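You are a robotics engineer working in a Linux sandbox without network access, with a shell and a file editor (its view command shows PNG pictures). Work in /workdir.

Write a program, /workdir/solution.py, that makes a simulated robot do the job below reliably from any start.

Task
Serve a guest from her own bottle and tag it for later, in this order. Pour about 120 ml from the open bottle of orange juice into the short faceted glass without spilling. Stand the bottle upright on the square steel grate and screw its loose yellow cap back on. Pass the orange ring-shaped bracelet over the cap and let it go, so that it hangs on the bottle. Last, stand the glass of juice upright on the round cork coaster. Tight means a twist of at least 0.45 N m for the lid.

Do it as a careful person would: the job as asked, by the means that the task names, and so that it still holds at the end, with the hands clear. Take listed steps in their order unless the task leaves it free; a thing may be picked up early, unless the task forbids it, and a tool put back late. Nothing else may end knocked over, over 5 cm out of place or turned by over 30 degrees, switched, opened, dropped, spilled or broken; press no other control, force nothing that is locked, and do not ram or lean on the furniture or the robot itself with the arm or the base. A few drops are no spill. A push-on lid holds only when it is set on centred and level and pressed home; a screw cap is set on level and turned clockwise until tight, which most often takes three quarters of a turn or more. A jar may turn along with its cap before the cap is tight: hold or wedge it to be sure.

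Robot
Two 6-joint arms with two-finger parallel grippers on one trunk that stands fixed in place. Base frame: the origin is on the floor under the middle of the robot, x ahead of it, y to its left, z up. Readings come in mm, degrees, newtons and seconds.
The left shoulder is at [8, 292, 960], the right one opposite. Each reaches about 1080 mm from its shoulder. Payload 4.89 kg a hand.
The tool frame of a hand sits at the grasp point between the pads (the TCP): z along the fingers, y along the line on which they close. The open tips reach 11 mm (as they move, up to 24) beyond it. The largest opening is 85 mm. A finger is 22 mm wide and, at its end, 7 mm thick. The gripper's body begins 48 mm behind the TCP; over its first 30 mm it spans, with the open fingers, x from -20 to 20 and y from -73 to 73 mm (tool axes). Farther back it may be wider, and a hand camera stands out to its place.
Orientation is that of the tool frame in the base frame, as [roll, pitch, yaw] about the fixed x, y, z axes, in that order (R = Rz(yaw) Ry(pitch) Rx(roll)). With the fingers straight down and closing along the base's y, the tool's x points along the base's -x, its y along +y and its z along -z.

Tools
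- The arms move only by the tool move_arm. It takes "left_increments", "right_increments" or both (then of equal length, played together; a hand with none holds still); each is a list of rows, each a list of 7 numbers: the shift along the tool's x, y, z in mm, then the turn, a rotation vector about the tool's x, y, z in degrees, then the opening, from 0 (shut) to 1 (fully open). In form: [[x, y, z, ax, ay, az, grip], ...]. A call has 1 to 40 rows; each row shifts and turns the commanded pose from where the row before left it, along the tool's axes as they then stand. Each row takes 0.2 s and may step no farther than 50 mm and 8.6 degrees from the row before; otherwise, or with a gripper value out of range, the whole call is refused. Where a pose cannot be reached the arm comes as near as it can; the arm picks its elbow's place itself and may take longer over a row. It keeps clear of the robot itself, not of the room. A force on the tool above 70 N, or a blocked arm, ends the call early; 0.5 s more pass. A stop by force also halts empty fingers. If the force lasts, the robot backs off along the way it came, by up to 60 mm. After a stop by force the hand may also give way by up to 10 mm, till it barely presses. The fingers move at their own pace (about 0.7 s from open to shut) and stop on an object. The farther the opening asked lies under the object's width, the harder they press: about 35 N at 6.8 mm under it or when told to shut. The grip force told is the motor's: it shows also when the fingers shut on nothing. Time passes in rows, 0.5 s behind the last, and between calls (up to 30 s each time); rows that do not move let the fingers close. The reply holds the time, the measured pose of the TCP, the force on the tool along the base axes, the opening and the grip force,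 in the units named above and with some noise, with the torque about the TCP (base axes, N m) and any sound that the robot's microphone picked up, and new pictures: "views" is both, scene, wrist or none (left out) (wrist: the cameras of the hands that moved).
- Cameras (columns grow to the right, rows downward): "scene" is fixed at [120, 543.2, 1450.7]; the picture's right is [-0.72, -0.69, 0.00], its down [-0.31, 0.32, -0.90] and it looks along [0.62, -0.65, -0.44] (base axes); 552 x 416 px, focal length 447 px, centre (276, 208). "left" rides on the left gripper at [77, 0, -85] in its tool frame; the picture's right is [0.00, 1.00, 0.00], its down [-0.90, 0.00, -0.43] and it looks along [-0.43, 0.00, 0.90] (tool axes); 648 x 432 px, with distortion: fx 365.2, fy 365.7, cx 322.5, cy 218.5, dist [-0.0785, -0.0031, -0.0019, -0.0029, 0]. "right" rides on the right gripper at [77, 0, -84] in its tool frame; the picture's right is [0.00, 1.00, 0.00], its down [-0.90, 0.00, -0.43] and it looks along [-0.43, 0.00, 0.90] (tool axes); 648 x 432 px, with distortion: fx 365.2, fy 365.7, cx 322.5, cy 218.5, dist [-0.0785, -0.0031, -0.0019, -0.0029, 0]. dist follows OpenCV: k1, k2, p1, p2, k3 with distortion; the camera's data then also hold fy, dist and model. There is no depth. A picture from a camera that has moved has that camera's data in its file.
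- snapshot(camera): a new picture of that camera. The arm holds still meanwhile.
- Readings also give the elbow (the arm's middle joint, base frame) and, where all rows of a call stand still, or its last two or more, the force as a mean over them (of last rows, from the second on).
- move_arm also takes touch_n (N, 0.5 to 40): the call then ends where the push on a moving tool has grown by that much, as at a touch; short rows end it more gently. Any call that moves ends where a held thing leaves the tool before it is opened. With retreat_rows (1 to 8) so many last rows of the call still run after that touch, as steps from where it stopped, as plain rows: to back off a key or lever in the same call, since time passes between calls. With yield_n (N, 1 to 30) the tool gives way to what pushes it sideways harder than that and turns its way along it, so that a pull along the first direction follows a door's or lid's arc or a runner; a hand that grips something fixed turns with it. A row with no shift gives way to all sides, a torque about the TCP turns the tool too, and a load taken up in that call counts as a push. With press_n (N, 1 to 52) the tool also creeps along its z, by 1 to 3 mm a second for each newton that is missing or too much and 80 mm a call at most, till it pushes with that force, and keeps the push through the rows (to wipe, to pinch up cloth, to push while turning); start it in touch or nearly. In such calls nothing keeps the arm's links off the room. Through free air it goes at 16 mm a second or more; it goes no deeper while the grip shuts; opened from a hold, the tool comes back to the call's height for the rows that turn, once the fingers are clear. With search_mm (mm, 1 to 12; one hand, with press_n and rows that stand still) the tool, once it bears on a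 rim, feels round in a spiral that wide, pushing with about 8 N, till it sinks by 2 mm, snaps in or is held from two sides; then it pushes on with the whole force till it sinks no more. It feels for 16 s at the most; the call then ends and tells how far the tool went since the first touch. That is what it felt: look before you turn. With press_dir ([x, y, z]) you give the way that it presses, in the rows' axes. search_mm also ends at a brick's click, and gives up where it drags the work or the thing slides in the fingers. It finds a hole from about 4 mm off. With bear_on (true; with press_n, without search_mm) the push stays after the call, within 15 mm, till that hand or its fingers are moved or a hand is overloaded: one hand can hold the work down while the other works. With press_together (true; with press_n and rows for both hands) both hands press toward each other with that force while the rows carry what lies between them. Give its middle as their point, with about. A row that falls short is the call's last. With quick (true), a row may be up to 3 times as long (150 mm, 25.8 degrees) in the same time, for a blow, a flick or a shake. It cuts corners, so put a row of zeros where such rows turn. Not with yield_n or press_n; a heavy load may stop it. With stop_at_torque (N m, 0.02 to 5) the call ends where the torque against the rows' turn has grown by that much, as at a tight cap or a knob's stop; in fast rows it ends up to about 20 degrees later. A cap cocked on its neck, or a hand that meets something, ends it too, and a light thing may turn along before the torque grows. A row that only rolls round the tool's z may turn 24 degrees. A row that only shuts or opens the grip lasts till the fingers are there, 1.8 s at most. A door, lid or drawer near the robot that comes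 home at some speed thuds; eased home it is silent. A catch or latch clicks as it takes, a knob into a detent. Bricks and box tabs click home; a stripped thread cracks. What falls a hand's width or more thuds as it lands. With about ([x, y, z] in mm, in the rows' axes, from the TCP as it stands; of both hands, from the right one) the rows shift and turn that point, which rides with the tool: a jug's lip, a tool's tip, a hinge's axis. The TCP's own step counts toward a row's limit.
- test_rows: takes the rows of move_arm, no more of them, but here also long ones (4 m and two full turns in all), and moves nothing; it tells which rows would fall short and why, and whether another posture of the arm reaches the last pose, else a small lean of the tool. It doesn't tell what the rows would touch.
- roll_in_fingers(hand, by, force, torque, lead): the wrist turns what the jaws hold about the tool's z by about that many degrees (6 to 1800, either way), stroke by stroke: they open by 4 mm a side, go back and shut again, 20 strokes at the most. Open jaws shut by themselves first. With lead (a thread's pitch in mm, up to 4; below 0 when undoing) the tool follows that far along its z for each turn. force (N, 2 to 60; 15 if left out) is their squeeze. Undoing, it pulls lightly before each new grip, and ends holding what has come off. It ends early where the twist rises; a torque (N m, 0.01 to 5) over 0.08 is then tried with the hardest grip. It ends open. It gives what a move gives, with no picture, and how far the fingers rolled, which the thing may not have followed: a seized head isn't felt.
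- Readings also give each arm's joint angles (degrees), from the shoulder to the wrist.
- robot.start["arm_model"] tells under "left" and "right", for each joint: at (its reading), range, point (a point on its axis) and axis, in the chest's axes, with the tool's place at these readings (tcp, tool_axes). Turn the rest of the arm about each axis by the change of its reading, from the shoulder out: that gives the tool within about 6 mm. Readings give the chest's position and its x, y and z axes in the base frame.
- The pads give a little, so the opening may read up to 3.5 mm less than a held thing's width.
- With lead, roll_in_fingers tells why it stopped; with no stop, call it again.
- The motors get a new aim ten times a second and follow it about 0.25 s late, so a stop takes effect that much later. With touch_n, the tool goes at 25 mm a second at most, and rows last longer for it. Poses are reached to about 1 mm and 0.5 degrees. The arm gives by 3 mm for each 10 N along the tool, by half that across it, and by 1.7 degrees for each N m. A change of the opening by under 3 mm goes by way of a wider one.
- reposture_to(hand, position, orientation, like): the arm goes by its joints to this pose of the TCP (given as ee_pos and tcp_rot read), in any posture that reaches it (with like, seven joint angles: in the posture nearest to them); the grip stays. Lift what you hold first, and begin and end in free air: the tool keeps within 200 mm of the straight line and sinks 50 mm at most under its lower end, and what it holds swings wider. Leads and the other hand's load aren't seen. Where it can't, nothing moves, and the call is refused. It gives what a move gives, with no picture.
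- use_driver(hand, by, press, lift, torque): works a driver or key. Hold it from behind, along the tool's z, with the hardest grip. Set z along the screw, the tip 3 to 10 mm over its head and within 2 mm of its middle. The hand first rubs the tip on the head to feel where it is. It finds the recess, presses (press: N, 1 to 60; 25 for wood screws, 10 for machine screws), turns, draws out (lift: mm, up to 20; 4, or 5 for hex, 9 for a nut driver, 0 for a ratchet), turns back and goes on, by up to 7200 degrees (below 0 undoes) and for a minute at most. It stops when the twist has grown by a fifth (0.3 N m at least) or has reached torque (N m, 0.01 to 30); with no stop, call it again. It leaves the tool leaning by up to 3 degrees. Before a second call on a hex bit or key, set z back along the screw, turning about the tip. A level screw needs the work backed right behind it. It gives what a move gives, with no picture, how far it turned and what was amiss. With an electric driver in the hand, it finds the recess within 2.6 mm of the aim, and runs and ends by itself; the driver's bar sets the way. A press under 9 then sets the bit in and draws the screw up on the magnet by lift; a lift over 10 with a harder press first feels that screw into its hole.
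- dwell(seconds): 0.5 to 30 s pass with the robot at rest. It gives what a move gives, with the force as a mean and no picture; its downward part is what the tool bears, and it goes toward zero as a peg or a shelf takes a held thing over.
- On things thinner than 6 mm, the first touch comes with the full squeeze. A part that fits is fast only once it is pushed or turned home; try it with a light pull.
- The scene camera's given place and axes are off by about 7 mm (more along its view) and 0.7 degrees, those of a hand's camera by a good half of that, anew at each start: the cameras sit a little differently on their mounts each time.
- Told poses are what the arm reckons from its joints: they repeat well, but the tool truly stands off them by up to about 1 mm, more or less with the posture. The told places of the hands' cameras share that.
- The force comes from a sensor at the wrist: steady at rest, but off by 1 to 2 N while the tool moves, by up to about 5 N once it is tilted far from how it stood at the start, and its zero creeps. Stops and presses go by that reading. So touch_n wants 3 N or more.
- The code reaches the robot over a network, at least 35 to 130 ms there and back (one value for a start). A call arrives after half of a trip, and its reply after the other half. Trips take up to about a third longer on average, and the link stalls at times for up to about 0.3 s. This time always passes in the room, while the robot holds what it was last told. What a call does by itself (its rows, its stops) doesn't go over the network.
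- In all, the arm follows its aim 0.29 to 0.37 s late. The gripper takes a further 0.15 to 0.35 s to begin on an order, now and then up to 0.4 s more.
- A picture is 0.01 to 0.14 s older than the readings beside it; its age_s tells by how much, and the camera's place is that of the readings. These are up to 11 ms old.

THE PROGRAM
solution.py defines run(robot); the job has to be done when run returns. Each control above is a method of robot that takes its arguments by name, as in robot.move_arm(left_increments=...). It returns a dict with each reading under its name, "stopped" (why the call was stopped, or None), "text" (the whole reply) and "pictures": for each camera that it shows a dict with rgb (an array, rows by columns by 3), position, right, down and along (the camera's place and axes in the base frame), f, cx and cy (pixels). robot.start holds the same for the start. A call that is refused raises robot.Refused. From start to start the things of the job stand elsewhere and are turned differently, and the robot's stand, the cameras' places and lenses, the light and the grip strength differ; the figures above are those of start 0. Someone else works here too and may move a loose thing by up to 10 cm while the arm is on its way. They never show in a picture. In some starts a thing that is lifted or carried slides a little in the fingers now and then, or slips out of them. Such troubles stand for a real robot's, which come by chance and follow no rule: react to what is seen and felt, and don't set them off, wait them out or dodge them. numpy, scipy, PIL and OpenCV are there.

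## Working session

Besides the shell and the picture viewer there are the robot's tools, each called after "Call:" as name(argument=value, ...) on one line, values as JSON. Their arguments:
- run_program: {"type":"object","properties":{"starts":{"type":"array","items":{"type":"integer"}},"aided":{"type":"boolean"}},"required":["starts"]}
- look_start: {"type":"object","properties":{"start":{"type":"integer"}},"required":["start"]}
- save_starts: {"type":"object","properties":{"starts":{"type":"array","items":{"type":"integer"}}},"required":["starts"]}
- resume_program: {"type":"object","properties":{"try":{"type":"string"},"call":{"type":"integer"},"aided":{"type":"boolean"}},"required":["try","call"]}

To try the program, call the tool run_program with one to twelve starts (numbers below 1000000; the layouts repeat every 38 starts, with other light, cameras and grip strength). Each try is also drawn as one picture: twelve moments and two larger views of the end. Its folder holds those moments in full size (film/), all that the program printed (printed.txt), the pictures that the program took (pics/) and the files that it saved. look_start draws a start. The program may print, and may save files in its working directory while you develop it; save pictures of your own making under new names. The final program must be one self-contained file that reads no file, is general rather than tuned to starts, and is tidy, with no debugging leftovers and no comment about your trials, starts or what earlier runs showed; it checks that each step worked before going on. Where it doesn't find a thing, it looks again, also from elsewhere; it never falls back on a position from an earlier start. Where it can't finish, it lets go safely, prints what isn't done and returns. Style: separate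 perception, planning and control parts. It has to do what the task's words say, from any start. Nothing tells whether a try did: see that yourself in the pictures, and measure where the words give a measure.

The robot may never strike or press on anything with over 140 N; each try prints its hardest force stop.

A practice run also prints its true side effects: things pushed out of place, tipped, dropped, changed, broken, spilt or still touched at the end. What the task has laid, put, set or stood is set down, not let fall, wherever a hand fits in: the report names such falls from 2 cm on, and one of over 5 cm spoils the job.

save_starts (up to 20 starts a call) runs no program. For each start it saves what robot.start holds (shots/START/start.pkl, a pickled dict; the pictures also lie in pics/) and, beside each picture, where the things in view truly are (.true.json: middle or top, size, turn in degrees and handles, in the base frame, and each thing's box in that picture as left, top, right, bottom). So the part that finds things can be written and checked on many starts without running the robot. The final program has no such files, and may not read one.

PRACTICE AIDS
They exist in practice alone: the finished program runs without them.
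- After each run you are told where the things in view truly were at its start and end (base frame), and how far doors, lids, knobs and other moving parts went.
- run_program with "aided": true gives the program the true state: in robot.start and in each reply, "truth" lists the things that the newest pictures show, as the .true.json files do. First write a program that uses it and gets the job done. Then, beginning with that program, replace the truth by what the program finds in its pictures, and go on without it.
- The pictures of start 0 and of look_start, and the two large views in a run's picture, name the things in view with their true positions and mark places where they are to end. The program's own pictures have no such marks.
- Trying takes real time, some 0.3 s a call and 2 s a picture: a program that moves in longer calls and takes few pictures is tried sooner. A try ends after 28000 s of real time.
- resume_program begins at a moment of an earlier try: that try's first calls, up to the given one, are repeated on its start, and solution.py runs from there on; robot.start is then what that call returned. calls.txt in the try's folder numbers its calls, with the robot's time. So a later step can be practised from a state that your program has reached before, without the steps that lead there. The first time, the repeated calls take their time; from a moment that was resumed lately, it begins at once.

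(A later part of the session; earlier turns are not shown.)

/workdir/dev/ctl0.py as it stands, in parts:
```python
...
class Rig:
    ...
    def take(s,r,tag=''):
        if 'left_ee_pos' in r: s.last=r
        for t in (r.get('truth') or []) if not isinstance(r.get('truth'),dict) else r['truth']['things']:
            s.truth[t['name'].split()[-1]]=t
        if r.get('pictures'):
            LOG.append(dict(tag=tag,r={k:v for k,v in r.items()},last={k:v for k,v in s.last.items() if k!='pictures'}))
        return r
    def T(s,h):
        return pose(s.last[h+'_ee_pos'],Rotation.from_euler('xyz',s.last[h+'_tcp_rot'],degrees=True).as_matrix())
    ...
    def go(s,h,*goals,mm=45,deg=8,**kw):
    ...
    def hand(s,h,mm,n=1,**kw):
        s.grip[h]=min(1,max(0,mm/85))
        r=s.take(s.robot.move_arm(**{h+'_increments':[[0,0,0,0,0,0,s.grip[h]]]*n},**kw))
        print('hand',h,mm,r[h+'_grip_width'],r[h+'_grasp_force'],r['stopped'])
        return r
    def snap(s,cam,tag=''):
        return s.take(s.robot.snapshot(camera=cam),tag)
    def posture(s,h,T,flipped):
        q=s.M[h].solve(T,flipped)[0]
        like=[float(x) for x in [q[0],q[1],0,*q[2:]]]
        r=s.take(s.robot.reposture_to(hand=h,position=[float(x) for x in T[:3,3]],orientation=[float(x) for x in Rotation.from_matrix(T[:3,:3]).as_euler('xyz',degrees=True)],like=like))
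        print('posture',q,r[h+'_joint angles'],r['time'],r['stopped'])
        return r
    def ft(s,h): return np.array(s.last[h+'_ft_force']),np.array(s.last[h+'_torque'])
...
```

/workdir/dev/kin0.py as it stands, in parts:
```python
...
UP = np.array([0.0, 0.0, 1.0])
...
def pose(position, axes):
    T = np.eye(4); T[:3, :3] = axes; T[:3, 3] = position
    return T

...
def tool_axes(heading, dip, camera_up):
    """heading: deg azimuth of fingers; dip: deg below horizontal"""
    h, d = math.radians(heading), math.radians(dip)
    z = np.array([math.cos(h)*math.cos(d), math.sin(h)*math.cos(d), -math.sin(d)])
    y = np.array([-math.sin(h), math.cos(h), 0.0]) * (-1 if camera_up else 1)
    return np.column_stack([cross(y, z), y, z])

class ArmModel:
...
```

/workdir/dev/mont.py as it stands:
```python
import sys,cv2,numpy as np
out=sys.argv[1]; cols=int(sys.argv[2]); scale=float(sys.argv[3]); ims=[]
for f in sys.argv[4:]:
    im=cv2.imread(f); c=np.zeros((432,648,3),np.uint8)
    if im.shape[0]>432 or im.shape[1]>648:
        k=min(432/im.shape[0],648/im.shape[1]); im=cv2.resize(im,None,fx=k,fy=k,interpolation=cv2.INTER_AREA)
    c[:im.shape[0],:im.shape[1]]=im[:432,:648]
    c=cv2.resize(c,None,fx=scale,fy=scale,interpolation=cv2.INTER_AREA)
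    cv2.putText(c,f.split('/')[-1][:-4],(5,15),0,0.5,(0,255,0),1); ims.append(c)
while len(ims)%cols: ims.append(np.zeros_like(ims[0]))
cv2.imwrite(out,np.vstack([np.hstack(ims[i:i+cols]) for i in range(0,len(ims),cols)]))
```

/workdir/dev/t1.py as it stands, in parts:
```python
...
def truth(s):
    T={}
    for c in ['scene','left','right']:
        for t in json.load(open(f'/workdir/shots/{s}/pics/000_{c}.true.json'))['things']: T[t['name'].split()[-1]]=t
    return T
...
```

Call:
run_program(starts=[2], aided=true)

```text
start 2: the program ran to its end; ended at 177 s after 97 calls; force stops 0; side effects: juice is still touched; picture: runs/004_start2/film.png
truly, at the start (base frame, mm): orange juice bottle middle [967.0, -343.0, 1016.0], turned -101.0 degrees; faceted glass middle [946.0, -96.0, 945.0], turned -14.0 degrees; drip tray grate middle [718.0, -157.0, 907.0], turned 162.0 degrees; guest bracelet middle [773.0, -438.0, 907.0], turned 159.0 degrees; coaster middle [632.0, 175.0, 903.0], turned -60.0 degrees; lid middle [700.0, -280.0, 907.0], turned -90.0 degrees
truly, at the end (base frame, mm): orange juice bottle middle [966.0, -210.0, 1075.0], turned -80.0 degrees; faceted glass middle [946.0, -96.0, 945.0], turned -14.0 degrees; drip tray grate middle [718.0, -157.0, 907.0], turned 162.0 degrees; guest bracelet middle [773.0, -438.0, 907.0], turned 159.0 degrees; coaster middle [632.0, 175.0, 903.0], turned -60.0 degrees; lid middle [700.0, -280.0, 907.0], turned -90.0 degrees
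112.3 [-4.94 -4.78] [-1.36  0.9  -4.86] [0.09, 0.59, -0.17]
[('orange juice bottle', {'centre': [968.0, -217.0, 1007.0], 'yaw': -79.0, 'tilt': 68, 'foot_top_z': [930.0, 1085.0]}), ('faceted glass', {'centre': [946.0, -96.0, 945.0], 'yaw': -14.0, 'tilt': 0, 'foot_top_z': [900.0, 990.0]})]
70 weigh right 119.0 [-4.14 -4.16] [-1.75  0.57 -4.15] [0.07, 0.71, -0.18]
[('orange juice bottle', {'centre': [968.0, -218.0, 1011.0], 'yaw': -80.0, 'tilt': 70, 'foot_top_z': [936.0, 1085.0]}), ('faceted glass', {'centre': [946.0, -96.0, 945.0], 'yaw': -14.0, 'tilt': 0, 'foot_top_z': [900.0, 990.0]})]
72 weigh right 125.9 [-4.46 -4.43] [-1.27  0.65 -4.45] [0.08, 0.59, -0.16]
[('orange juice bottle', {'centre': [967.0, -219.0, 1015.0], 'yaw': -79.0, 'tilt': 72, 'foot_top_z': [944.0, 1087.0]}), ('faceted glass', {'centre': [946.0, -96.0, 945.0], 'yaw': -14.0, 'tilt': 0, 'foot_top_z': [900.0, 990.0]})]
74 weigh right 132.8 [-4.23 -4.3 ] [-1.23  0.45 -4.27] [0.09, 0.59, -0.16]
[('orange juice bottle', {'centre': [968.0, -220.0, 1019.0], 'yaw': -79.0, 'tilt': 74, 'foot_top_z': [952.0, 1087.0]}), ('faceted glass', {'centre': [946.0, -96.0, 945.0], 'yaw': -14.0, 'tilt': 0, 'foot_top_z': [900.0, 990.0]})]
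76 weigh right 139.4 [-4.22 -4.16] [-1.22  0.78 -4.19] [0.09, 0.53, -0.21]
[('orange juice bottle', {'centre': [968.0, -220.0, 1023.0], 'yaw': -78.0, 'tilt': 76, 'foot_top_z': [958.0, 1088.0]}), ('faceted glass', {'centre': [946.0, -96.0, 945.0], 'yaw': -14.0, 'tilt': 0, 'foot_top_z': [900.0, 990.0]})]
78 weigh right 146.3 [-3.53 -3.37] [-1.84  0.58 -3.45] [0.09, 0.63, -0.14]
[('orange juice bottle', {'centre': [968.0, -221.0, 1028.0], 'yaw': -79.0, 'tilt': 78, 'foot_top_z': [967.0, 1088.0]}), ('faceted glass', {'centre': [946.0, -96.0, 945.0], 'yaw': -14.0, 'tilt': 0, 'foot_top_z': [900.0, 990.0]})]
80 weigh right 153.0 [-3.01 -2.64] [-1.22  0.35 -2.83] [0.08, 0.58, -0.14]
[('orange juice bottle', {'centre': [969.0, -221.0, 1031.0], 'yaw': -78.0, 'tilt': 80, 'foot_top_z': [974.0, 1088.0]}), ('faceted glass', {'centre': [946.0, -96.0, 945.0], 'yaw': -14.0, 'tilt': 0, 'foot_top_z': [900.0, 990.0]})]
82 weigh right 159.8 [-2.47 -2.21] [-1.43  0.53 -2.34] [0.07, 0.62, -0.1]
[('orange juice bottle', {'centre': [968.0, -221.0, 1035.0], 'yaw': -78.0, 'tilt': 82, 'foot_top_z': [982.0, 1088.0]}), ('faceted glass', {'centre': [946.0, -96.0, 945.0], 'yaw': -14.0, 'tilt': 0, 'foot_top_z': [900.0, 990.0]})]
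weigh right 176.9 [-1.95 -1.91 -1.7  -1.63] [-1.3   0.07 -1.8 ] [0.03, 0.59, -0.13]
```

```bash
cd /workdir/runs/004_start2; grep -v "^\[(" printed.txt | cut -c1-200; ls pics/*.png | tr '\n' ' '
```

```text
solution.py:142: UserWarning: Gimbal lock detected. Setting third angle to zero since it is not possible to uniquely determine all angles.
  try: main(robot)
posture [ -7.39  -4.75 114.7   19.94 -82.61   0.  ] [-7.4, -4.7, 0.0, 114.6, 19.9, -82.4, -0.2] 4.2 None
posture [  0.51  -0.58 110.74  20.17 -70.51  -0.  ] [0.3, -0.6, 0.0, 110.9, 20.4, -70.1, 0.0] 8.2 None
  err right [-0.4  1.1  0.5] [ 0.2  -0.04  0.2 ]
weigh right 23.8 [4.22 4.13 4.1  4.23] [-1.86  0.7   4.17] [0.22, 0.7, -0.04]
hand right 0 73.2 42.8 None
[[  -0.     -0.19    0.98  966.9 ]
 [  -0.     -0.98   -0.19 -343.2 ]
 [   1.     -0.     -0.    995.3 ]
 [   0.      0.      0.      1.  ]]
weigh right 40.4 [-3.97 -3.87 -3.96 -3.88] [-1.63  0.52 -3.92] [0.21, 0.63, -0.05]
  err right [ 0.46  0.54 -1.3 ] [-0.19 -0.07 -0.2 ]
weigh right 52.8 [-3.99 -4.06 -4.09 -4.04] [-1.03  0.21 -4.04] [0.01, 0.61, -0.07]
54 weigh right 64.8 [-4.48 -4.39] [-1.48  0.52 -4.44] [0.09, 0.59, -0.15]
56 weigh right 71.4 [-4.04 -4.02] [-1.35  0.76 -4.03] [0.09, 0.67, -0.19]
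58 weigh right 78.3 [-3.89 -3.95] [-1.34  0.64 -3.92] [0.09, 0.63, -0.16]
60 weigh right 84.9 [-4.06 -4.03] [-1.4   0.83 -4.04] [0.09, 0.61, -0.14]
62 weigh right 91.8 [-4.16 -4.16] [-1.52  0.79 -4.16] [0.09, 0.64, -0.13]
64 weigh right 98.6 [-4.34 -4.41] [-1.63  0.6  -4.38] [0.09, 0.6, -0.09]
66 weigh right 105.3 [-4.33 -4.4 ] [-1.55  0.48 -4.37] [0.07, 0.62, -0.13]
68 weigh right 112.3 [-4.94 -4.78] [-1.36  0.9  -4.86] [0.09, 0.59, -0.17]
70 weigh right 119.0 [-4.14 -4.16] [-1.75  0.57 -4.15] [0.07, 0.71, -0.18]
72 weigh right 125.9 [-4.46 -4.43] [-1.27  0.65 -4.45] [0.08, 0.59, -0.16]
74 weigh right 132.8 [-4.23 -4.3 ] [-1.23  0.45 -4.27] [0.09, 0.59, -0.16]
76 weigh right 139.4 [-4.22 -4.16] [-1.22  0.78 -4.19] [0.09, 0.53, -0.21]
78 weigh right 146.3 [-3.53 -3.37] [-1.84  0.58 -3.45] [0.09, 0.63, -0.14]
80 weigh right 153.0 [-3.01 -2.64] [-1.22  0.35 -2.83] [0.08, 0.58, -0.14]
82 weigh right 159.8 [-2.47 -2.21] [-1.43  0.53 -2.34] [0.07, 0.62, -0.1]
weigh right 176.9 [-1.95 -1.91 -1.7  -1.63] [-1.3   0.07 -1.8 ] [0.03, 0.59, -0.13]
pics/000_left.png pics/000_right.png pics/000_scene.png pics/005_left.png pics/008_right.png pics/016_right.png pics/018_right.png pics/021_right.png pics/036_left.png pics/037_scene.png pics/042_left.png pics/047_left.png pics/052_left.png pics/057_left.png pics/062_left.png pics/067_left.png pics/072_left.png pics/077_left.png pics/082_left.png pics/087_left.png pics/092_left.png pics/097_left.png pics/101_left.png pics/106_left.png pics/111_left.png pics/112_right.png pics/113_scene.png pics/120_left.png pics/121_right.png 
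```

```bash
cd /workdir/runs/004_start2/pics; python3 ../../../dev/mont.py ../../../dev/m.png 3 0.9 005_left.png 018_right.png 036_left.png 082_left.png 087_left.png 092_left.png 097_left.png 101_left.png 111_left.png 112_right.png 113_scene.png 120_left.png
```

```text
(no output)
```

View /workdir/dev/m.png

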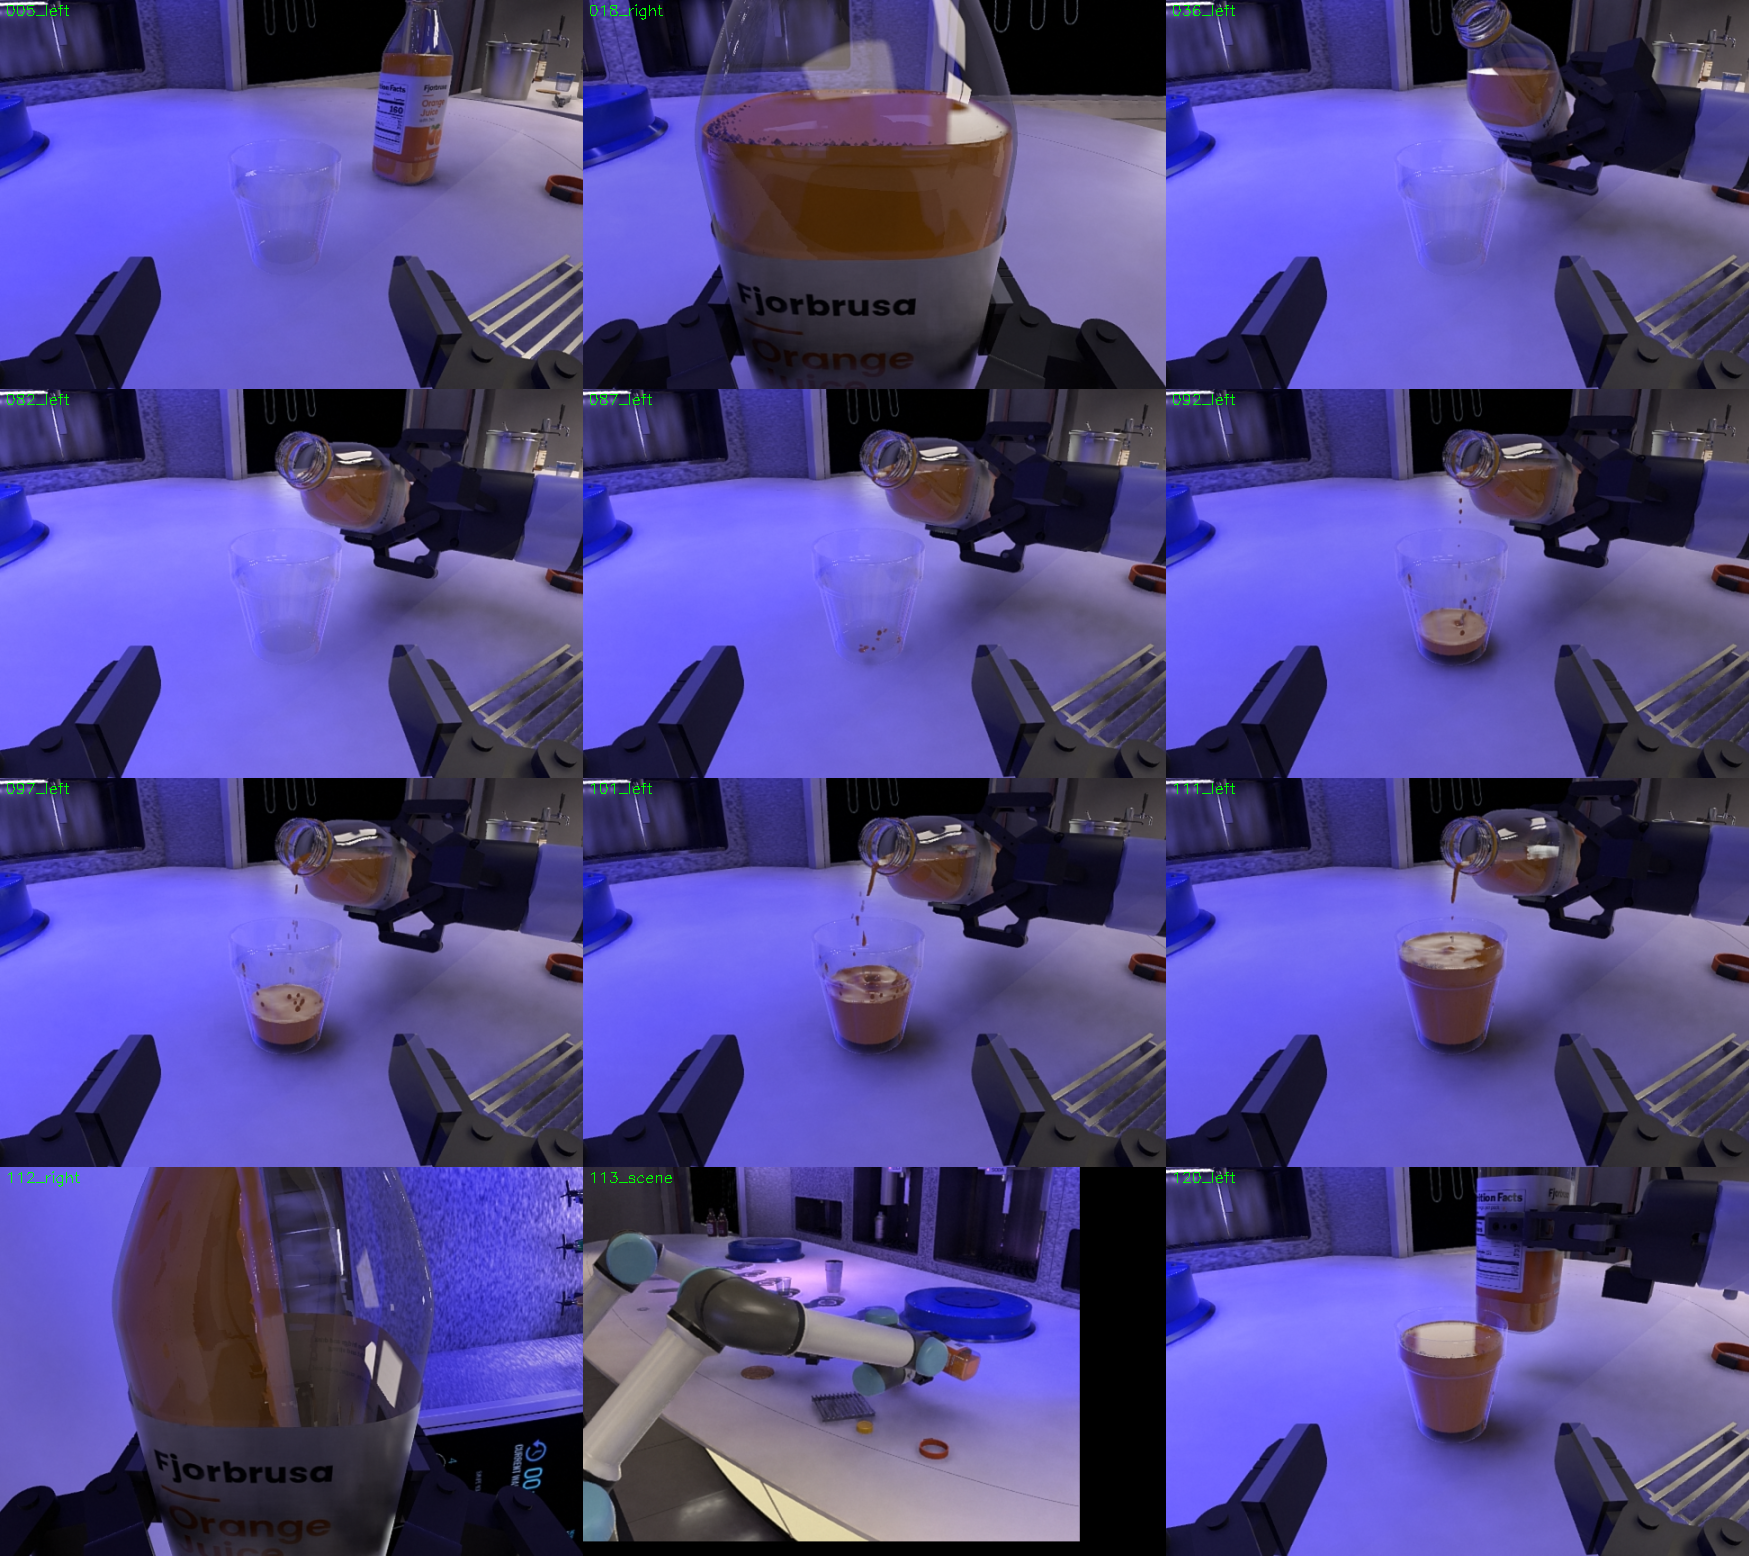

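```bash
cd /workdir; cat > dev/e3.py <<'E'
def main(robot):
    g=Rig(robot); t=g.truth
    b=np.array(t['bottle']['centre']); gl=np.array(t['glass']['centre']); gr=np.array(t['grate']['centre']); cap=np.array([700,-280,907.])
    g.posture('right',pose([650,-330,1150],tool_axes(0,0,True)),True)
    g.posture('left',pose([650,200,1150],tool_axes(-20,0,True)),True)
    g.go('left',pose([850,200,1050],tool_axes(-10,0,True)))
    g.go('right',pose([760,30,1080],tool_axes(75,-10,True))); g.snap('right','side')
    g.hand('left',41); g.snap('right','side'); g.snap('left','41')
    g.hand('left',0); g.snap('right','side'); g.snap('left','0')
    g.hand('left',85)
    g.go('right',pose([650,-330,1150],tool_axes(0,0,True)))
    for dip in (0,8,15,22):
        A=tool_axes(-10,dip,True)
        g.go('left',pose([900,250,990],A))
        r=g.go('left',pose([900,250,905],A),mm=3,touch_n=4)
        print('dip',dip,g.T('left')[:3,3],g.ft('left'))
        g.go('left',pose([900,250,1000],A))
    print(r['text'])
E
cat dev/kin0.py dev/ctl0.py dev/e3.py > solution.py
```

```text
(no output)
```

Call:
run_program(starts=[2], aided=true)

```text
start 2: the program ran to its end; ended at 48 s after 25 calls; force stops 0; side effects: none; picture: runs/005_start2/film.png
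truly, at the start (base frame, mm): orange juice bottle middle [967.0, -343.0, 1016.0], turned -101.0 degrees; faceted glass middle [946.0, -96.0, 945.0], turned -14.0 degrees; drip tray grate middle [718.0, -157.0, 907.0], turned 162.0 degrees; guest bracelet middle [773.0, -438.0, 907.0], turned 159.0 degrees; coaster middle [632.0, 175.0, 903.0], turned -60.0 degrees; lid middle [700.0, -280.0, 907.0], turned -90.0 degrees
truly, at the end (base frame, mm): orange juice bottle middle [967.0, -343.0, 1016.0], turned -101.0 degrees; faceted glass middle [946.0, -96.0, 945.0], turned -14.0 degrees; drip tray grate middle [718.0, -157.0, 907.0], turned 162.0 degrees; guest bracelet middle [773.0, -438.0, 907.0], turned 159.0 degrees; lid middle [700.0, -280.0, 907.0], turned -90.0 degrees
les.
  try: main(robot)
posture [ -7.39  -4.75 114.7   19.94 -82.61   0.  ] [-7.4, -4.7, 0.0, 114.6, 19.9, -82.4, -0.2] 4.2 None
posture [  0.51  -0.58 110.74  20.17 -70.51  -0.  ] [0.3, -0.6, 0.0, 110.8, 20.3, -70.0, 0.0] 8.2 None
  err left [ 0.1  0.3 -1.5] [ 0.05  0.09 -0.1 ]
hand left 41 41.2 0.1 None
hand left 0 0.0 22.2 None
hand left 85 85.1 0.0 None
  err right [-1.3 -0.2 -0.9] [ 0.04 -0.4  -0.  ]
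stopped stopped in row 15 (left hand): the force on the tool changed by as much as was asked; the commanded pose now lies on the row's line, as far along as the tool got
  err left [-0.1  0.5 48.9] [0.05 0.19 0.4 ]
dip 0 [899.9 250.5 953.9] (array([ 0.4, -0.8,  1.5]), array([0.09, 0.23, 0.09]))
stopped stopped in row 19 (left hand): the force on the tool changed by as much as was asked; the commanded pose now lies on the row's line, as far along as the tool got
  err left [ 0.6  0.  36.8] [ 0.2   0.17 -0.11]
dip 8 [900.6 250.  941.8] (array([ 0.5, -0.7,  1.8]), array([0.09, 0.26, 0.09]))
stopped stopped in row 22 (left hand): the force on the tool changed by as much as was asked; the commanded pose now lies on the row's line, as far along as the tool got
  err left [-0.8 -0.4 25.8] [-0.02 -0.1  -0.  ]
dip 15 [899.2 249.6 930.8] (array([ 0.9, -0.9,  1.8]), array([0.13, 0.28, 0.11]))
stopped stopped in row 27 (left hand): the force on the tool changed by as much as was asked; the commanded pose now lies on the row's line, as far along as the tool got
  err left [ 0.8 -0.7 13.4] [ 0.24  0.26 -0.04]
dip 22 [900.8 249.3 918.4] (array([ 0.5, -0.8,  1.2]), array([0.11, 0.17, 0.1 ]))
time: 46.9
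left_ee_pos: [900.8, 249.3, 918.4]
left_tcp_rot: [-179.5, -67.7, -10.5]
left_ft_force: [0.5, -0.8, 1.2]
left_torque: [0.11, 0.17, 0.1]
left_grip_width: 85.1
left_grasp_force: 0.1
left_joint angles: [-0.2, 44.9, 0.0, 69.0, 1.2, -80.7, -4.1]
left_elbow: [360.0, 413.8, 1261.0]
right_ee_pos: [649.3, -329.9, 1149.6]
right_tcp_rot: [-7.5, -89.6, -172.6]
right_ft_force: [-1.6, 0.2, 3.5]
right_torque: [0.1, 0.62, -0.04]
right_grip_width: 85.1
right_grasp_force: 0.1
right_joint angles: [-7.3, -4.8, 0.0, 115.0, 20.6, -82.8, 0.1]
right_elbow: [26.0, -409.1, 1383.8]
left joints allow a turn about the tool's z of: [170.0, -180.0]
chest position: [0.1, 0.0, 960.1]
chest axes: [[1.0, 0.0, 0.0], [0.0, 1.0, 0.0], [0.0, 0.0, 1.0]]
stopped in row 27 (left hand): the force on the tool changed by as much as was asked; the commanded pose now lies on the row's line, as far along as the tool got
```

```bash
cd /workdir/runs/005_start2/pics; ls *.png | tr '\n' ' '; python3 ../../../dev/mont.py ../../../dev/m.png 2 1 $(ls *right.png | sed -n '2p;4p') $(ls *left.png | sed -n '2,3p')
```

```text
000_left.png 000_right.png 000_scene.png 006_right.png 009_right.png 010_left.png 012_right.png 013_left.png 
```

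View /workdir/dev/m.png

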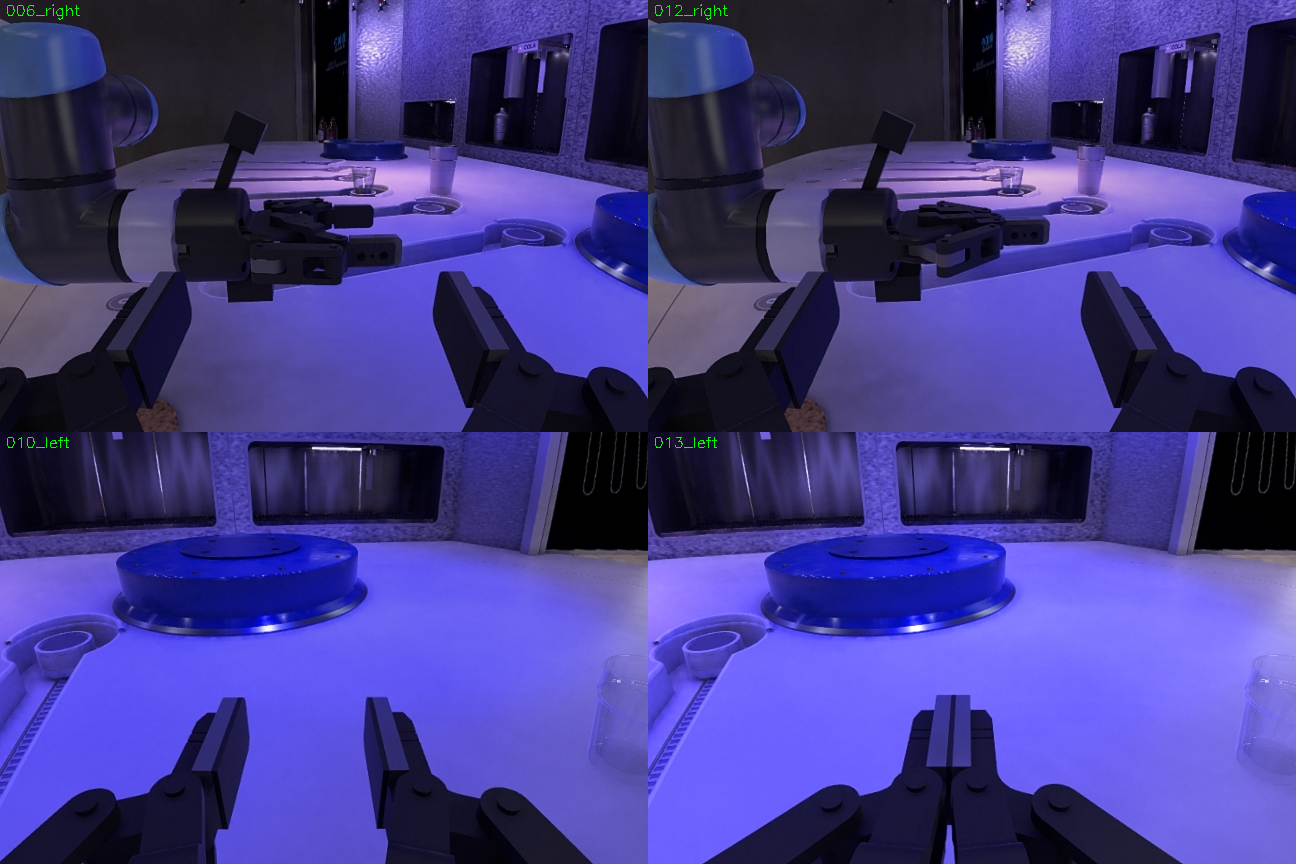

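```bash
cd /workdir; cat > dev/e4.py <<'E'
def tr(g,*names):
    g.snap('scene')
    for n in names:
        if n in g.truth: print('   ',n,{k:v for k,v in g.truth[n].items() if k not in('name',)})
def main(robot):
    g=Rig(robot); t=g.truth
    b=np.array(t['bottle']['centre']); gl=np.array(t['glass']['centre']); gr=np.array(t['grate']['centre']); cap=np.array([700,-280,907.])
    h=(t['bottle']['yaw']-10+45)%90-45+10
    A=tool_axes(h,0,True); z=A[:,2]
    g.posture('right',pose([650,-330,1150],tool_axes(0,0,True)),True)
    g.posture('left',pose([600,200,1150],tool_axes(-20,0,True)),True)
    c=np.r_[b[:2],995]
    g.go('right',pose(c-z*120+UP*100,A),pose(c-z*120,A))
    g.go('right',pose(c,A),mm=20)
    g.hand('right',0)
    g.go('right',pose(c+UP*60,A),mm=10)
    A=tool_axes(35,0,True); c=np.r_[gr[:2],1009]
    g.go('right',pose(c+UP*46,A),pose(c+UP*8,A),mm=25,deg=5)
    g.go('right',pose(c-UP*8,A),mm=2,touch_n=5); print(g.T('right')[:3,3],g.ft('right'))
    g.hand('right',85)
    g.go('right',pose(c-A[:,2]*100,A),pose([550,-350,1200],tool_axes(10,0,True)),mm=30)
    tr(g,'bottle')
    A=tool_axes(-55,0,True)
    g.go('left',pose(c-A[:,2]*150+UP*120,A)); g.snap('left')
    g.go('left',pose(c-A[:,2]*120,A),pose(c,A),mm=25); g.hand('left',0)
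    tr(g,'bottle')
    g.posture('right',pose([600,-350,1200],tool_axes(0,90,False)),False)
    D=tool_axes(20,90,False)
    g.hand('right',60)
    g.go('right',pose(np.r_[cap[:2],1000],D)); g.snap('right')
    g.go('right',pose(np.r_[cap[:2],924],D),mm=15); g.snap('right')
    g.hand('right',0); g.snap('right')
    D=tool_axes(150,90,False)
    g.go('right',pose(np.r_[cap[:2],1220],tool_axes(20,90,False)),pose(np.r_[cap[:2],1220],tool_axes(90,90,False)),pose(np.r_[gr[:2],1220],D)); g.snap('right')
    g.go('right',pose(np.r_[gr[:2],1175],D)); g.snap('right'); print(g.ft('right'))
    g.go('right',pose(np.r_[gr[:2],1145],D),mm=1.5,touch_n=5); print(g.T('right')[:3,3],g.ft('right')); g.snap('right')
    for i in range(15):
        r=g.take(robot.move_arm(right_increments=[[0,0,0,0,0,10,0]]*2,press_n=8,stop_at_torque=0.8))
        print(i,g.T('right')[:3,3],g.ft('right'),r['right_joint angles'][-1],r['right_grip_width'],r['stopped'],g.ft('left')[1],[l for l in r['text'].split('\n') if 'sound' in l or 'heard' in l])
        if r['stopped']: break
    print(r['text'])
    g.snap('right'); tr(g,'bottle','lid')
E
cat dev/kin0.py dev/ctl0.py dev/e4.py > solution.py
```

```text
(no output)
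```

Call:
run_program(starts=[2], aided=true)

```text
start 2: the program ran to its end; ended at 71 s after 47 calls; force stops 0; side effects: juice is still touched; juice/cap is still touched; picture: runs/006_start2/film.png
truly, at the start (base frame, mm): orange juice bottle middle [967.0, -343.0, 1016.0], turned -101.0 degrees; faceted glass middle [946.0, -96.0, 945.0], turned -14.0 degrees; drip tray grate middle [718.0, -157.0, 907.0], turned 162.0 degrees; guest bracelet middle [773.0, -438.0, 907.0], turned 159.0 degrees; coaster middle [632.0, 175.0, 903.0], turned -60.0 degrees; lid middle [700.0, -280.0, 907.0], turned -90.0 degrees
truly, at the end (base frame, mm): orange juice bottle middle [719.0, -157.0, 1030.0], turned -56.0 degrees; faceted glass middle [946.0, -96.0, 945.0], turned -14.0 degrees; drip tray grate middle [718.0, -157.0, 907.0], turned 162.0 degrees; guest bracelet middle [773.0, -438.0, 907.0], turned 159.0 degrees; coaster middle [632.0, 175.0, 903.0], turned -60.0 degrees; lid middle [719.0, -157.0, 1143.0], turned 128.0 degrees
 , 0.02])) -79.2 40.5 None [ 0.08  0.05 -0.19] []
3 [ 718.9 -157.  1162.3] (array([0.1, 0.6, 7.3]), array([ 0.07, -0.09,  0.04])) -59.1 40.5 None [ 0.02  0.03 -0.43] []
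4 [ 718.9 -157.  1162.1] (array([-0.4,  0.4,  6.9]), array([ 0.13, -0.2 ,  0.04])) -39.3 40.5 None [ 0.1   0.1  -0.29] []
5 [ 719.2 -156.9 1162.1] (array([0.3, 0.4, 7.9]), array([ 0.12, -0.1 ,  0.03])) -19.2 40.5 None [ 0.03  0.05 -0.43] []
6 [ 719.2 -156.9 1161.9] (array([0.6, 0.3, 7.6]), array([ 0.18, -0.13,  0.05])) 0.9 40.5 None [ 0.13  0.1  -0.28] []
7 [ 719.1 -157.  1161.6] (array([0.7, 0.5, 7.4]), array([ 0.15, -0.14,  0.03])) 20.8 40.5 None [ 0.04  0.08 -0.42] []
8 [ 718.8 -157.1 1161.5] (array([0.2, 0.3, 7.8]), array([ 0.13, -0.15,  0.05])) 40.7 40.5 None [ 0.08  0.17 -0.26] []
9 [ 718.8 -157.1 1161.3] (array([-0.5,  0. ,  7.8]), array([ 0.18, -0.22,  0.05])) 60.6 40.5 None [ 0.08  0.12 -0.26] []
10 [ 718.7 -157.1 1161.1] (array([-0.1, -0.1,  8.3]), array([ 0.2 , -0.16,  0.04])) 80.8 40.5 None [ 0.02  0.08 -0.4 ] []
11 [ 718.8 -157.  1160.7] (array([0.4, 1. , 7.8]), array([ 0.12, -0.07,  0.04])) 100.9 40.5 None [ 0.1   0.13 -0.42] []
12 [ 718.5 -157.1 1160.5] (array([0.3, 0.7, 7.8]), array([-0.07, -0.09,  0.59])) 119.9 40.5 None [ 0.11  0.08 -0.8 ] []
13 [ 718.4 -157.2 1160.3] (array([1.1, 0.2, 6.5]), array([-0.03,  0.04,  0.91])) 139.1 40.1 None [ 0.09  0.07 -1.13] []
14 [ 718.1 -157.5 1159.4] (array([-1.6,  1. ,  5.7]), array([-0.14, -0.03,  0.92])) 159.3 40.5 None [ 0.13  0.16 -1.28] []
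time: 70.3
left_ee_pos: [717.1, -156.9, 1008.2]
left_tcp_rot: [-161.6, -89.5, -75.1]
left_ft_force: [2.7, -2.0, 0.8]
left_torque: [0.13, 0.16, -1.28]
left_grip_width: 73.2
left_grasp_force: 42.3
left_joint angles: [23.5, 41.0, 0.0, 74.9, 25.3, -56.8, -0.5]
left_elbow: [313.1, 302.0, 1281.0]
right_ee_pos: [718.1, -157.5, 1159.4]
right_tcp_rot: [-179.9, 0.0, 31.6]
right_ft_force: [-1.6, 1.0, 5.7]
right_torque: [-0.14, -0.03, 0.92]
right_grip_width: 40.5
right_grasp_force: 42.2
right_joint angles: [10.8, 29.7, 0.0, 49.7, 79.3, 89.9, 159.3]
right_elbow: [266.0, -374.0, 1328.9]
right joints allow a turn about the tool's z of: [10.0, -330.0]
chest position: [-0.1, 0.0, 960.1]
chest axes: [[1.0, 0.0, 0.0002], [0.0, 1.0, 0.0], [-0.0002, 0.0, 1.0]]
    bottle {'centre': [719.0, -157.0, 1030.0], 'size': [74.0, 74.0, 233.0], 'yaw': -56.0, 'tilt': 0, 'foot_top_z': [914.0, 1147.0]}
    lid {'centre': [719.0, -157.0, 1143.0], 'size': [41.0, 41.0, 15.0], 'yaw': 128.0, 'tilt': 0, 'foot_top_z': [1135.0, 1151.0]}
```

```bash
cd /workdir/runs/006_start2; head -45 printed.txt | cut -c1-260; tail -5 calls.txt; ls pics/*.png | tr '\n' ' '
```

```text
solution.py:142: UserWarning: Gimbal lock detected. Setting third angle to zero since it is not possible to uniquely determine all angles.
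  try: main(robot)
posture [ -7.39  -4.75 114.7   19.94 -82.61   0.  ] [-7.6, -4.8, 0.0, 114.7, 19.9, -82.3, 0.1] 4.2 None
posture [  0.6   -7.49 117.09  19.61 -70.6   -0.  ] [0.4, -7.5, 0.0, 117.0, 19.3, -70.2, -0.2] 8.2 None
hand right 0 73.2 42.8 None
  err right [ 0.5  0.  -0.9] [-0. -0.  0.]
stopped stopped in row 7 (right hand): the force on the tool changed by as much as was asked; the commanded pose now lies on the row's line, as far along as the tool got
  err right [ 0.3 -0.4  7.3] [-0.01  0.1   0.  ]
[ 718.3 -157.4 1008.3] (array([-0.2,  0.6, -1.7]), array([-0.2 ,  0.5 , -0.14]))
hand right 85 85.1 0.0 None
    bottle {'centre': [718.0, -157.0, 1030.0], 'size': [74.0, 74.0, 233.0], 'yaw': -54.0, 'tilt': 0, 'foot_top_z': [914.0, 1147.0]}
  err left [-0.5  0.1 -1. ] [ 0.49  0.09 -0.1 ]
hand left 0 73.2 42.4 None
    bottle {'centre': [719.0, -157.0, 1030.0], 'size': [74.0, 74.0, 233.0], 'yaw': -54.0, 'tilt': 0, 'foot_top_z': [914.0, 1147.0]}
posture [-6.86  5.42 75.94 81.35 90.   -6.86] [-6.9, 5.6, 0.0, 75.7, 81.2, 89.9, -6.9] 37.6 None
hand right 60 60.4 0.0 None
  err right [ 0.4 -0.8 -0.9] [-0.38  0.18  0.  ]
  err right [-0.2  1.   0.7] [ 0.1  -0.28  0.  ]
hand right 0 40.5 42.0 None
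  err right [-0.8 -0.6  0.3] [ 0.17 -0.1   0.  ]
(array([-0.8,  0.2,  0.8]), array([-0.01, -0.11, -0.02]))
stopped stopped in row 12 (right hand): the force on the tool changed by as much as was asked; the commanded pose now lies on the row's line, as far along as the tool got
  err right [ 0.9  0.  18.4] [ 0.01  0.22 -0.1 ]
[ 718.9 -157.  1163.4] (array([-0.5,  0.2,  0.7]), array([ 0.09, -0.09,  0.  ]))
0 [ 718.7 -157.  1163.2] (array([ 0.9,  0.7, 10.3]), array([0.11, 0.03, 0.04])) -119.1 40.5 None [ 0.09  0.01 -0.29] []
1 [ 718.7 -157.  1163. ] (array([0.6, 0.8, 8.1]), array([-0.05,  0.09,  0.04])) -99.3 40.5 None [-0.01  0.12 -0.37] []
2 [ 718.7 -157.  1162.5] (array([2. , 1. , 7.6]), array([0.08, 0.1 , 0.02])) -79.2 40.5 None [ 0.08  0.05 -0.19] []
3 [ 718.9 -157.  1162.3] (array([0.1, 0.6, 7.3]), array([ 0.07, -0.09,  0.04])) -59.1 40.5 None [ 0.02  0.03 -0.43] []
4 [ 718.9 -157.  1162.1] (array([-0.4,  0.4,  6.9]), array([ 0.13, -0.2 ,  0.04])) -39.3 40.5 None [ 0.1   0.1  -0.29] []
5 [ 719.2 -156.9 1162.1] (array([0.3, 0.4, 7.9]), array([ 0.12, -0.1 ,  0.03])) -19.2 40.5 None [ 0.03  0.05 -0.43] []
6 [ 719.2 -156.9 1161.9] (array([0.6, 0.3, 7.6]), array([ 0.18, -0.13,  0.05])) 0.9 40.5 None [ 0.13  0.1  -0.28] []
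7 [ 719.1 -157.  1161.6] (array([0.7, 0.5, 7.4]), array([ 0.15, -0.14,  0.03])) 20.8 40.5 None [ 0.04  0.08 -0.42] []
8 [ 718.8 -157.1 1161.5] (array([0.2, 0.3, 7.8]), array([ 0.13, -0.15,  0.05])) 40.7 40.5 None [ 0.08  0.17 -0.26] []
9 [ 718.8 -157.1 1161.3] (array([-0.5,  0. ,  7.8]), array([ 0.18, -0.22,  0.05])) 60.6 40.5 None [ 0.08  0.12 -0.26] []
10 [ 718.7 -157.1 1161.1] (array([-0.1, -0.1,  8.3]), array([ 0.2 , -0.16,  0.04])) 80.8 40.5 None [ 0.02  0.08 -0.4 ] []
11 [ 718.8 -157.  1160.7] (array([0.4, 1. , 7.8]), array([ 0.12, -0.07,  0.04])) 100.9 40.5 None [ 0.1   0.13 -0.42] []
12 [ 718.5 -157.1 1160.5] (array([0.3, 0.7, 7.8]), array([-0.07, -0.09,  0.59])) 119.9 40.5 None [ 0.11  0.08 -0.8 ] []
13 [ 718.4 -157.2 1160.3] (array([1.1, 0.2, 6.5]), array([-0.03,  0.04,  0.91])) 139.1 40.1 None [ 0.09  0.07 -1.13] []
14 [ 718.1 -157.5 1159.4] (array([-1.6,  1. ,  5.7]), array([-0.14, -0.03,  0.92])) 159.3 40.5 None [ 0.13  0.16 -1.28] []
time: 70.3
left_ee_pos: [717.1, -156.9, 1008.2]
left_tcp_rot: [-161.6, -89.5, -75.1]
left_ft_force: [2.7, -2.0, 0.8]
left_torque: [0.13, 0.16, -1.28]
left_grip_width: 73.2
43 68.2 s move_arm
44 69.3 s move_arm
45 70.3 s move_arm
46 70.4 s snapshot
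47 70.5 s snapshot
pics/000_left.png pics/000_right.png pics/000_scene.png pics/015_scene.png pics/017_left.png pics/021_scene.png pics/026_right.png pics/028_right.png pics/030_right.png pics/033_right.png pics/035_right.png pics/037_right.png pics/056_right.png pics/057_scene.png 
```

```bash
cd /workdir/runs/006_start2/pics; python3 ../../../dev/mont.py ../../../dev/m.png 3 0.9 017_left.png 026_right.png 030_right.png 033_right.png 035_right.png 056_right.png
cd /workdir; cat > dev/e5.py <<'E'
def tr(g,*names):
    g.snap('scene')
    for n in names:
        if n in g.truth: print('   ',n,{k:v for k,v in g.truth[n].items() if k not in('name',)})
def main(robot):
    g=Rig.__new__(Rig); g.robot=robot; g.last=robot.start; g.truth={}; g.grip={'left':0,'right':0}
    print(robot.start.keys())
    g.take(robot.dwell(seconds=0.5))
    g.M={h:ArmModel(robot.start,h) for h in ('left','right')}
    ring=np.array([773,-438,907.]); gr=np.array([719,-157,907.]); gl=np.array([946,-96,945.]); co=np.array([632,175,903.])
    g.hand('right',70); print(g.ft('right'),g.ft('left'))
    T=g.T('right'); T[2,3]+=70
    g.go('right',T,pose([720,-300,1230],tool_axes(-70,90,False)),pose([700,-400,1150],tool_axes(-20,90,False)))
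    g.hand('right',85)
    D=tool_axes(-20,90,False)
    g.go('right',pose(np.r_[ring[:2],1000],D)); g.snap('right')
    D=tool_axes(69,90,False)
    g.go('right',pose(np.r_[ring[:2],1000],D)); g.snap('right')
    g.go('right',pose(np.r_[ring[:2],922],D),mm=15); g.snap('right')
    for w in (68,64,60,56):
        g.hand('right',w); g.snap('right')
    g.hand('right',60)
    g.go('right',pose(np.r_[ring[:2],1220],D),pose(np.r_[gr[:2],1220],D)); g.snap('right')
    g.go('right',pose(np.r_[gr[:2],1175],D)); g.snap('right')
    g.go('right',pose(np.r_[gr[:2],1080],D),mm=3,touch_n=3); print(g.T('right')[:3,3],g.ft('right')); g.snap('right'); g.snap('left'); tr(g,'bracelet')
    g.hand('right',85); g.snap('right'); tr(g,'bracelet')
    g.go('right',pose(np.r_[gr[:2],1220],D)); g.snap('right')
    g.hand('left',85); T=g.T('left'); T[:3,3]-=T[:3,2]*120
    g.go('left',T); T=T.copy(); T[2,3]+=60; g.go('left',T); g.snap('left')
    g.go('right',pose([500,-400,1250],tool_axes(0,90,False)))
    A=tool_axes(-30,8,True); c=np.r_[gl[:2],948]-A[:,2]*3
    g.go('left',pose([700,100,1150],tool_axes(-30,8,True)),pose(c-A[:,2]*110+UP*80,A),pose(c-A[:,2]*110,A)); g.snap('left')
    g.go('left',pose(c,A),mm=10); g.snap('left'); g.hand('left',0); g.snap('left'); print(g.T('left')[:3,3],g.ft('left')); tr(g,'glass')
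    g.go('left',pose(c+UP*60,A),mm=10); g.snap('left'); print(g.T('left')[:3,3],g.ft('left')); tr(g,'glass')
    c=np.r_[co[:2],954]-A[:,2]*3
    g.go('left',pose([850,150,1020],A),pose(c+UP*50,A),pose(c+UP*8,A),mm=25); tr(g,'glass')
    g.go('left',pose(c-UP*8,A),mm=2,touch_n=4); print(g.T('left')[:3,3],g.ft('left'))
    g.hand('left',85)
    g.go('left',pose(c-A[:,2]*110,A),mm=15); g.snap('left'); tr(g,'glass','bracelet')
E
cat dev/kin0.py dev/ctl0.py dev/e5.py > solution.py
```

```text
(no output)
```

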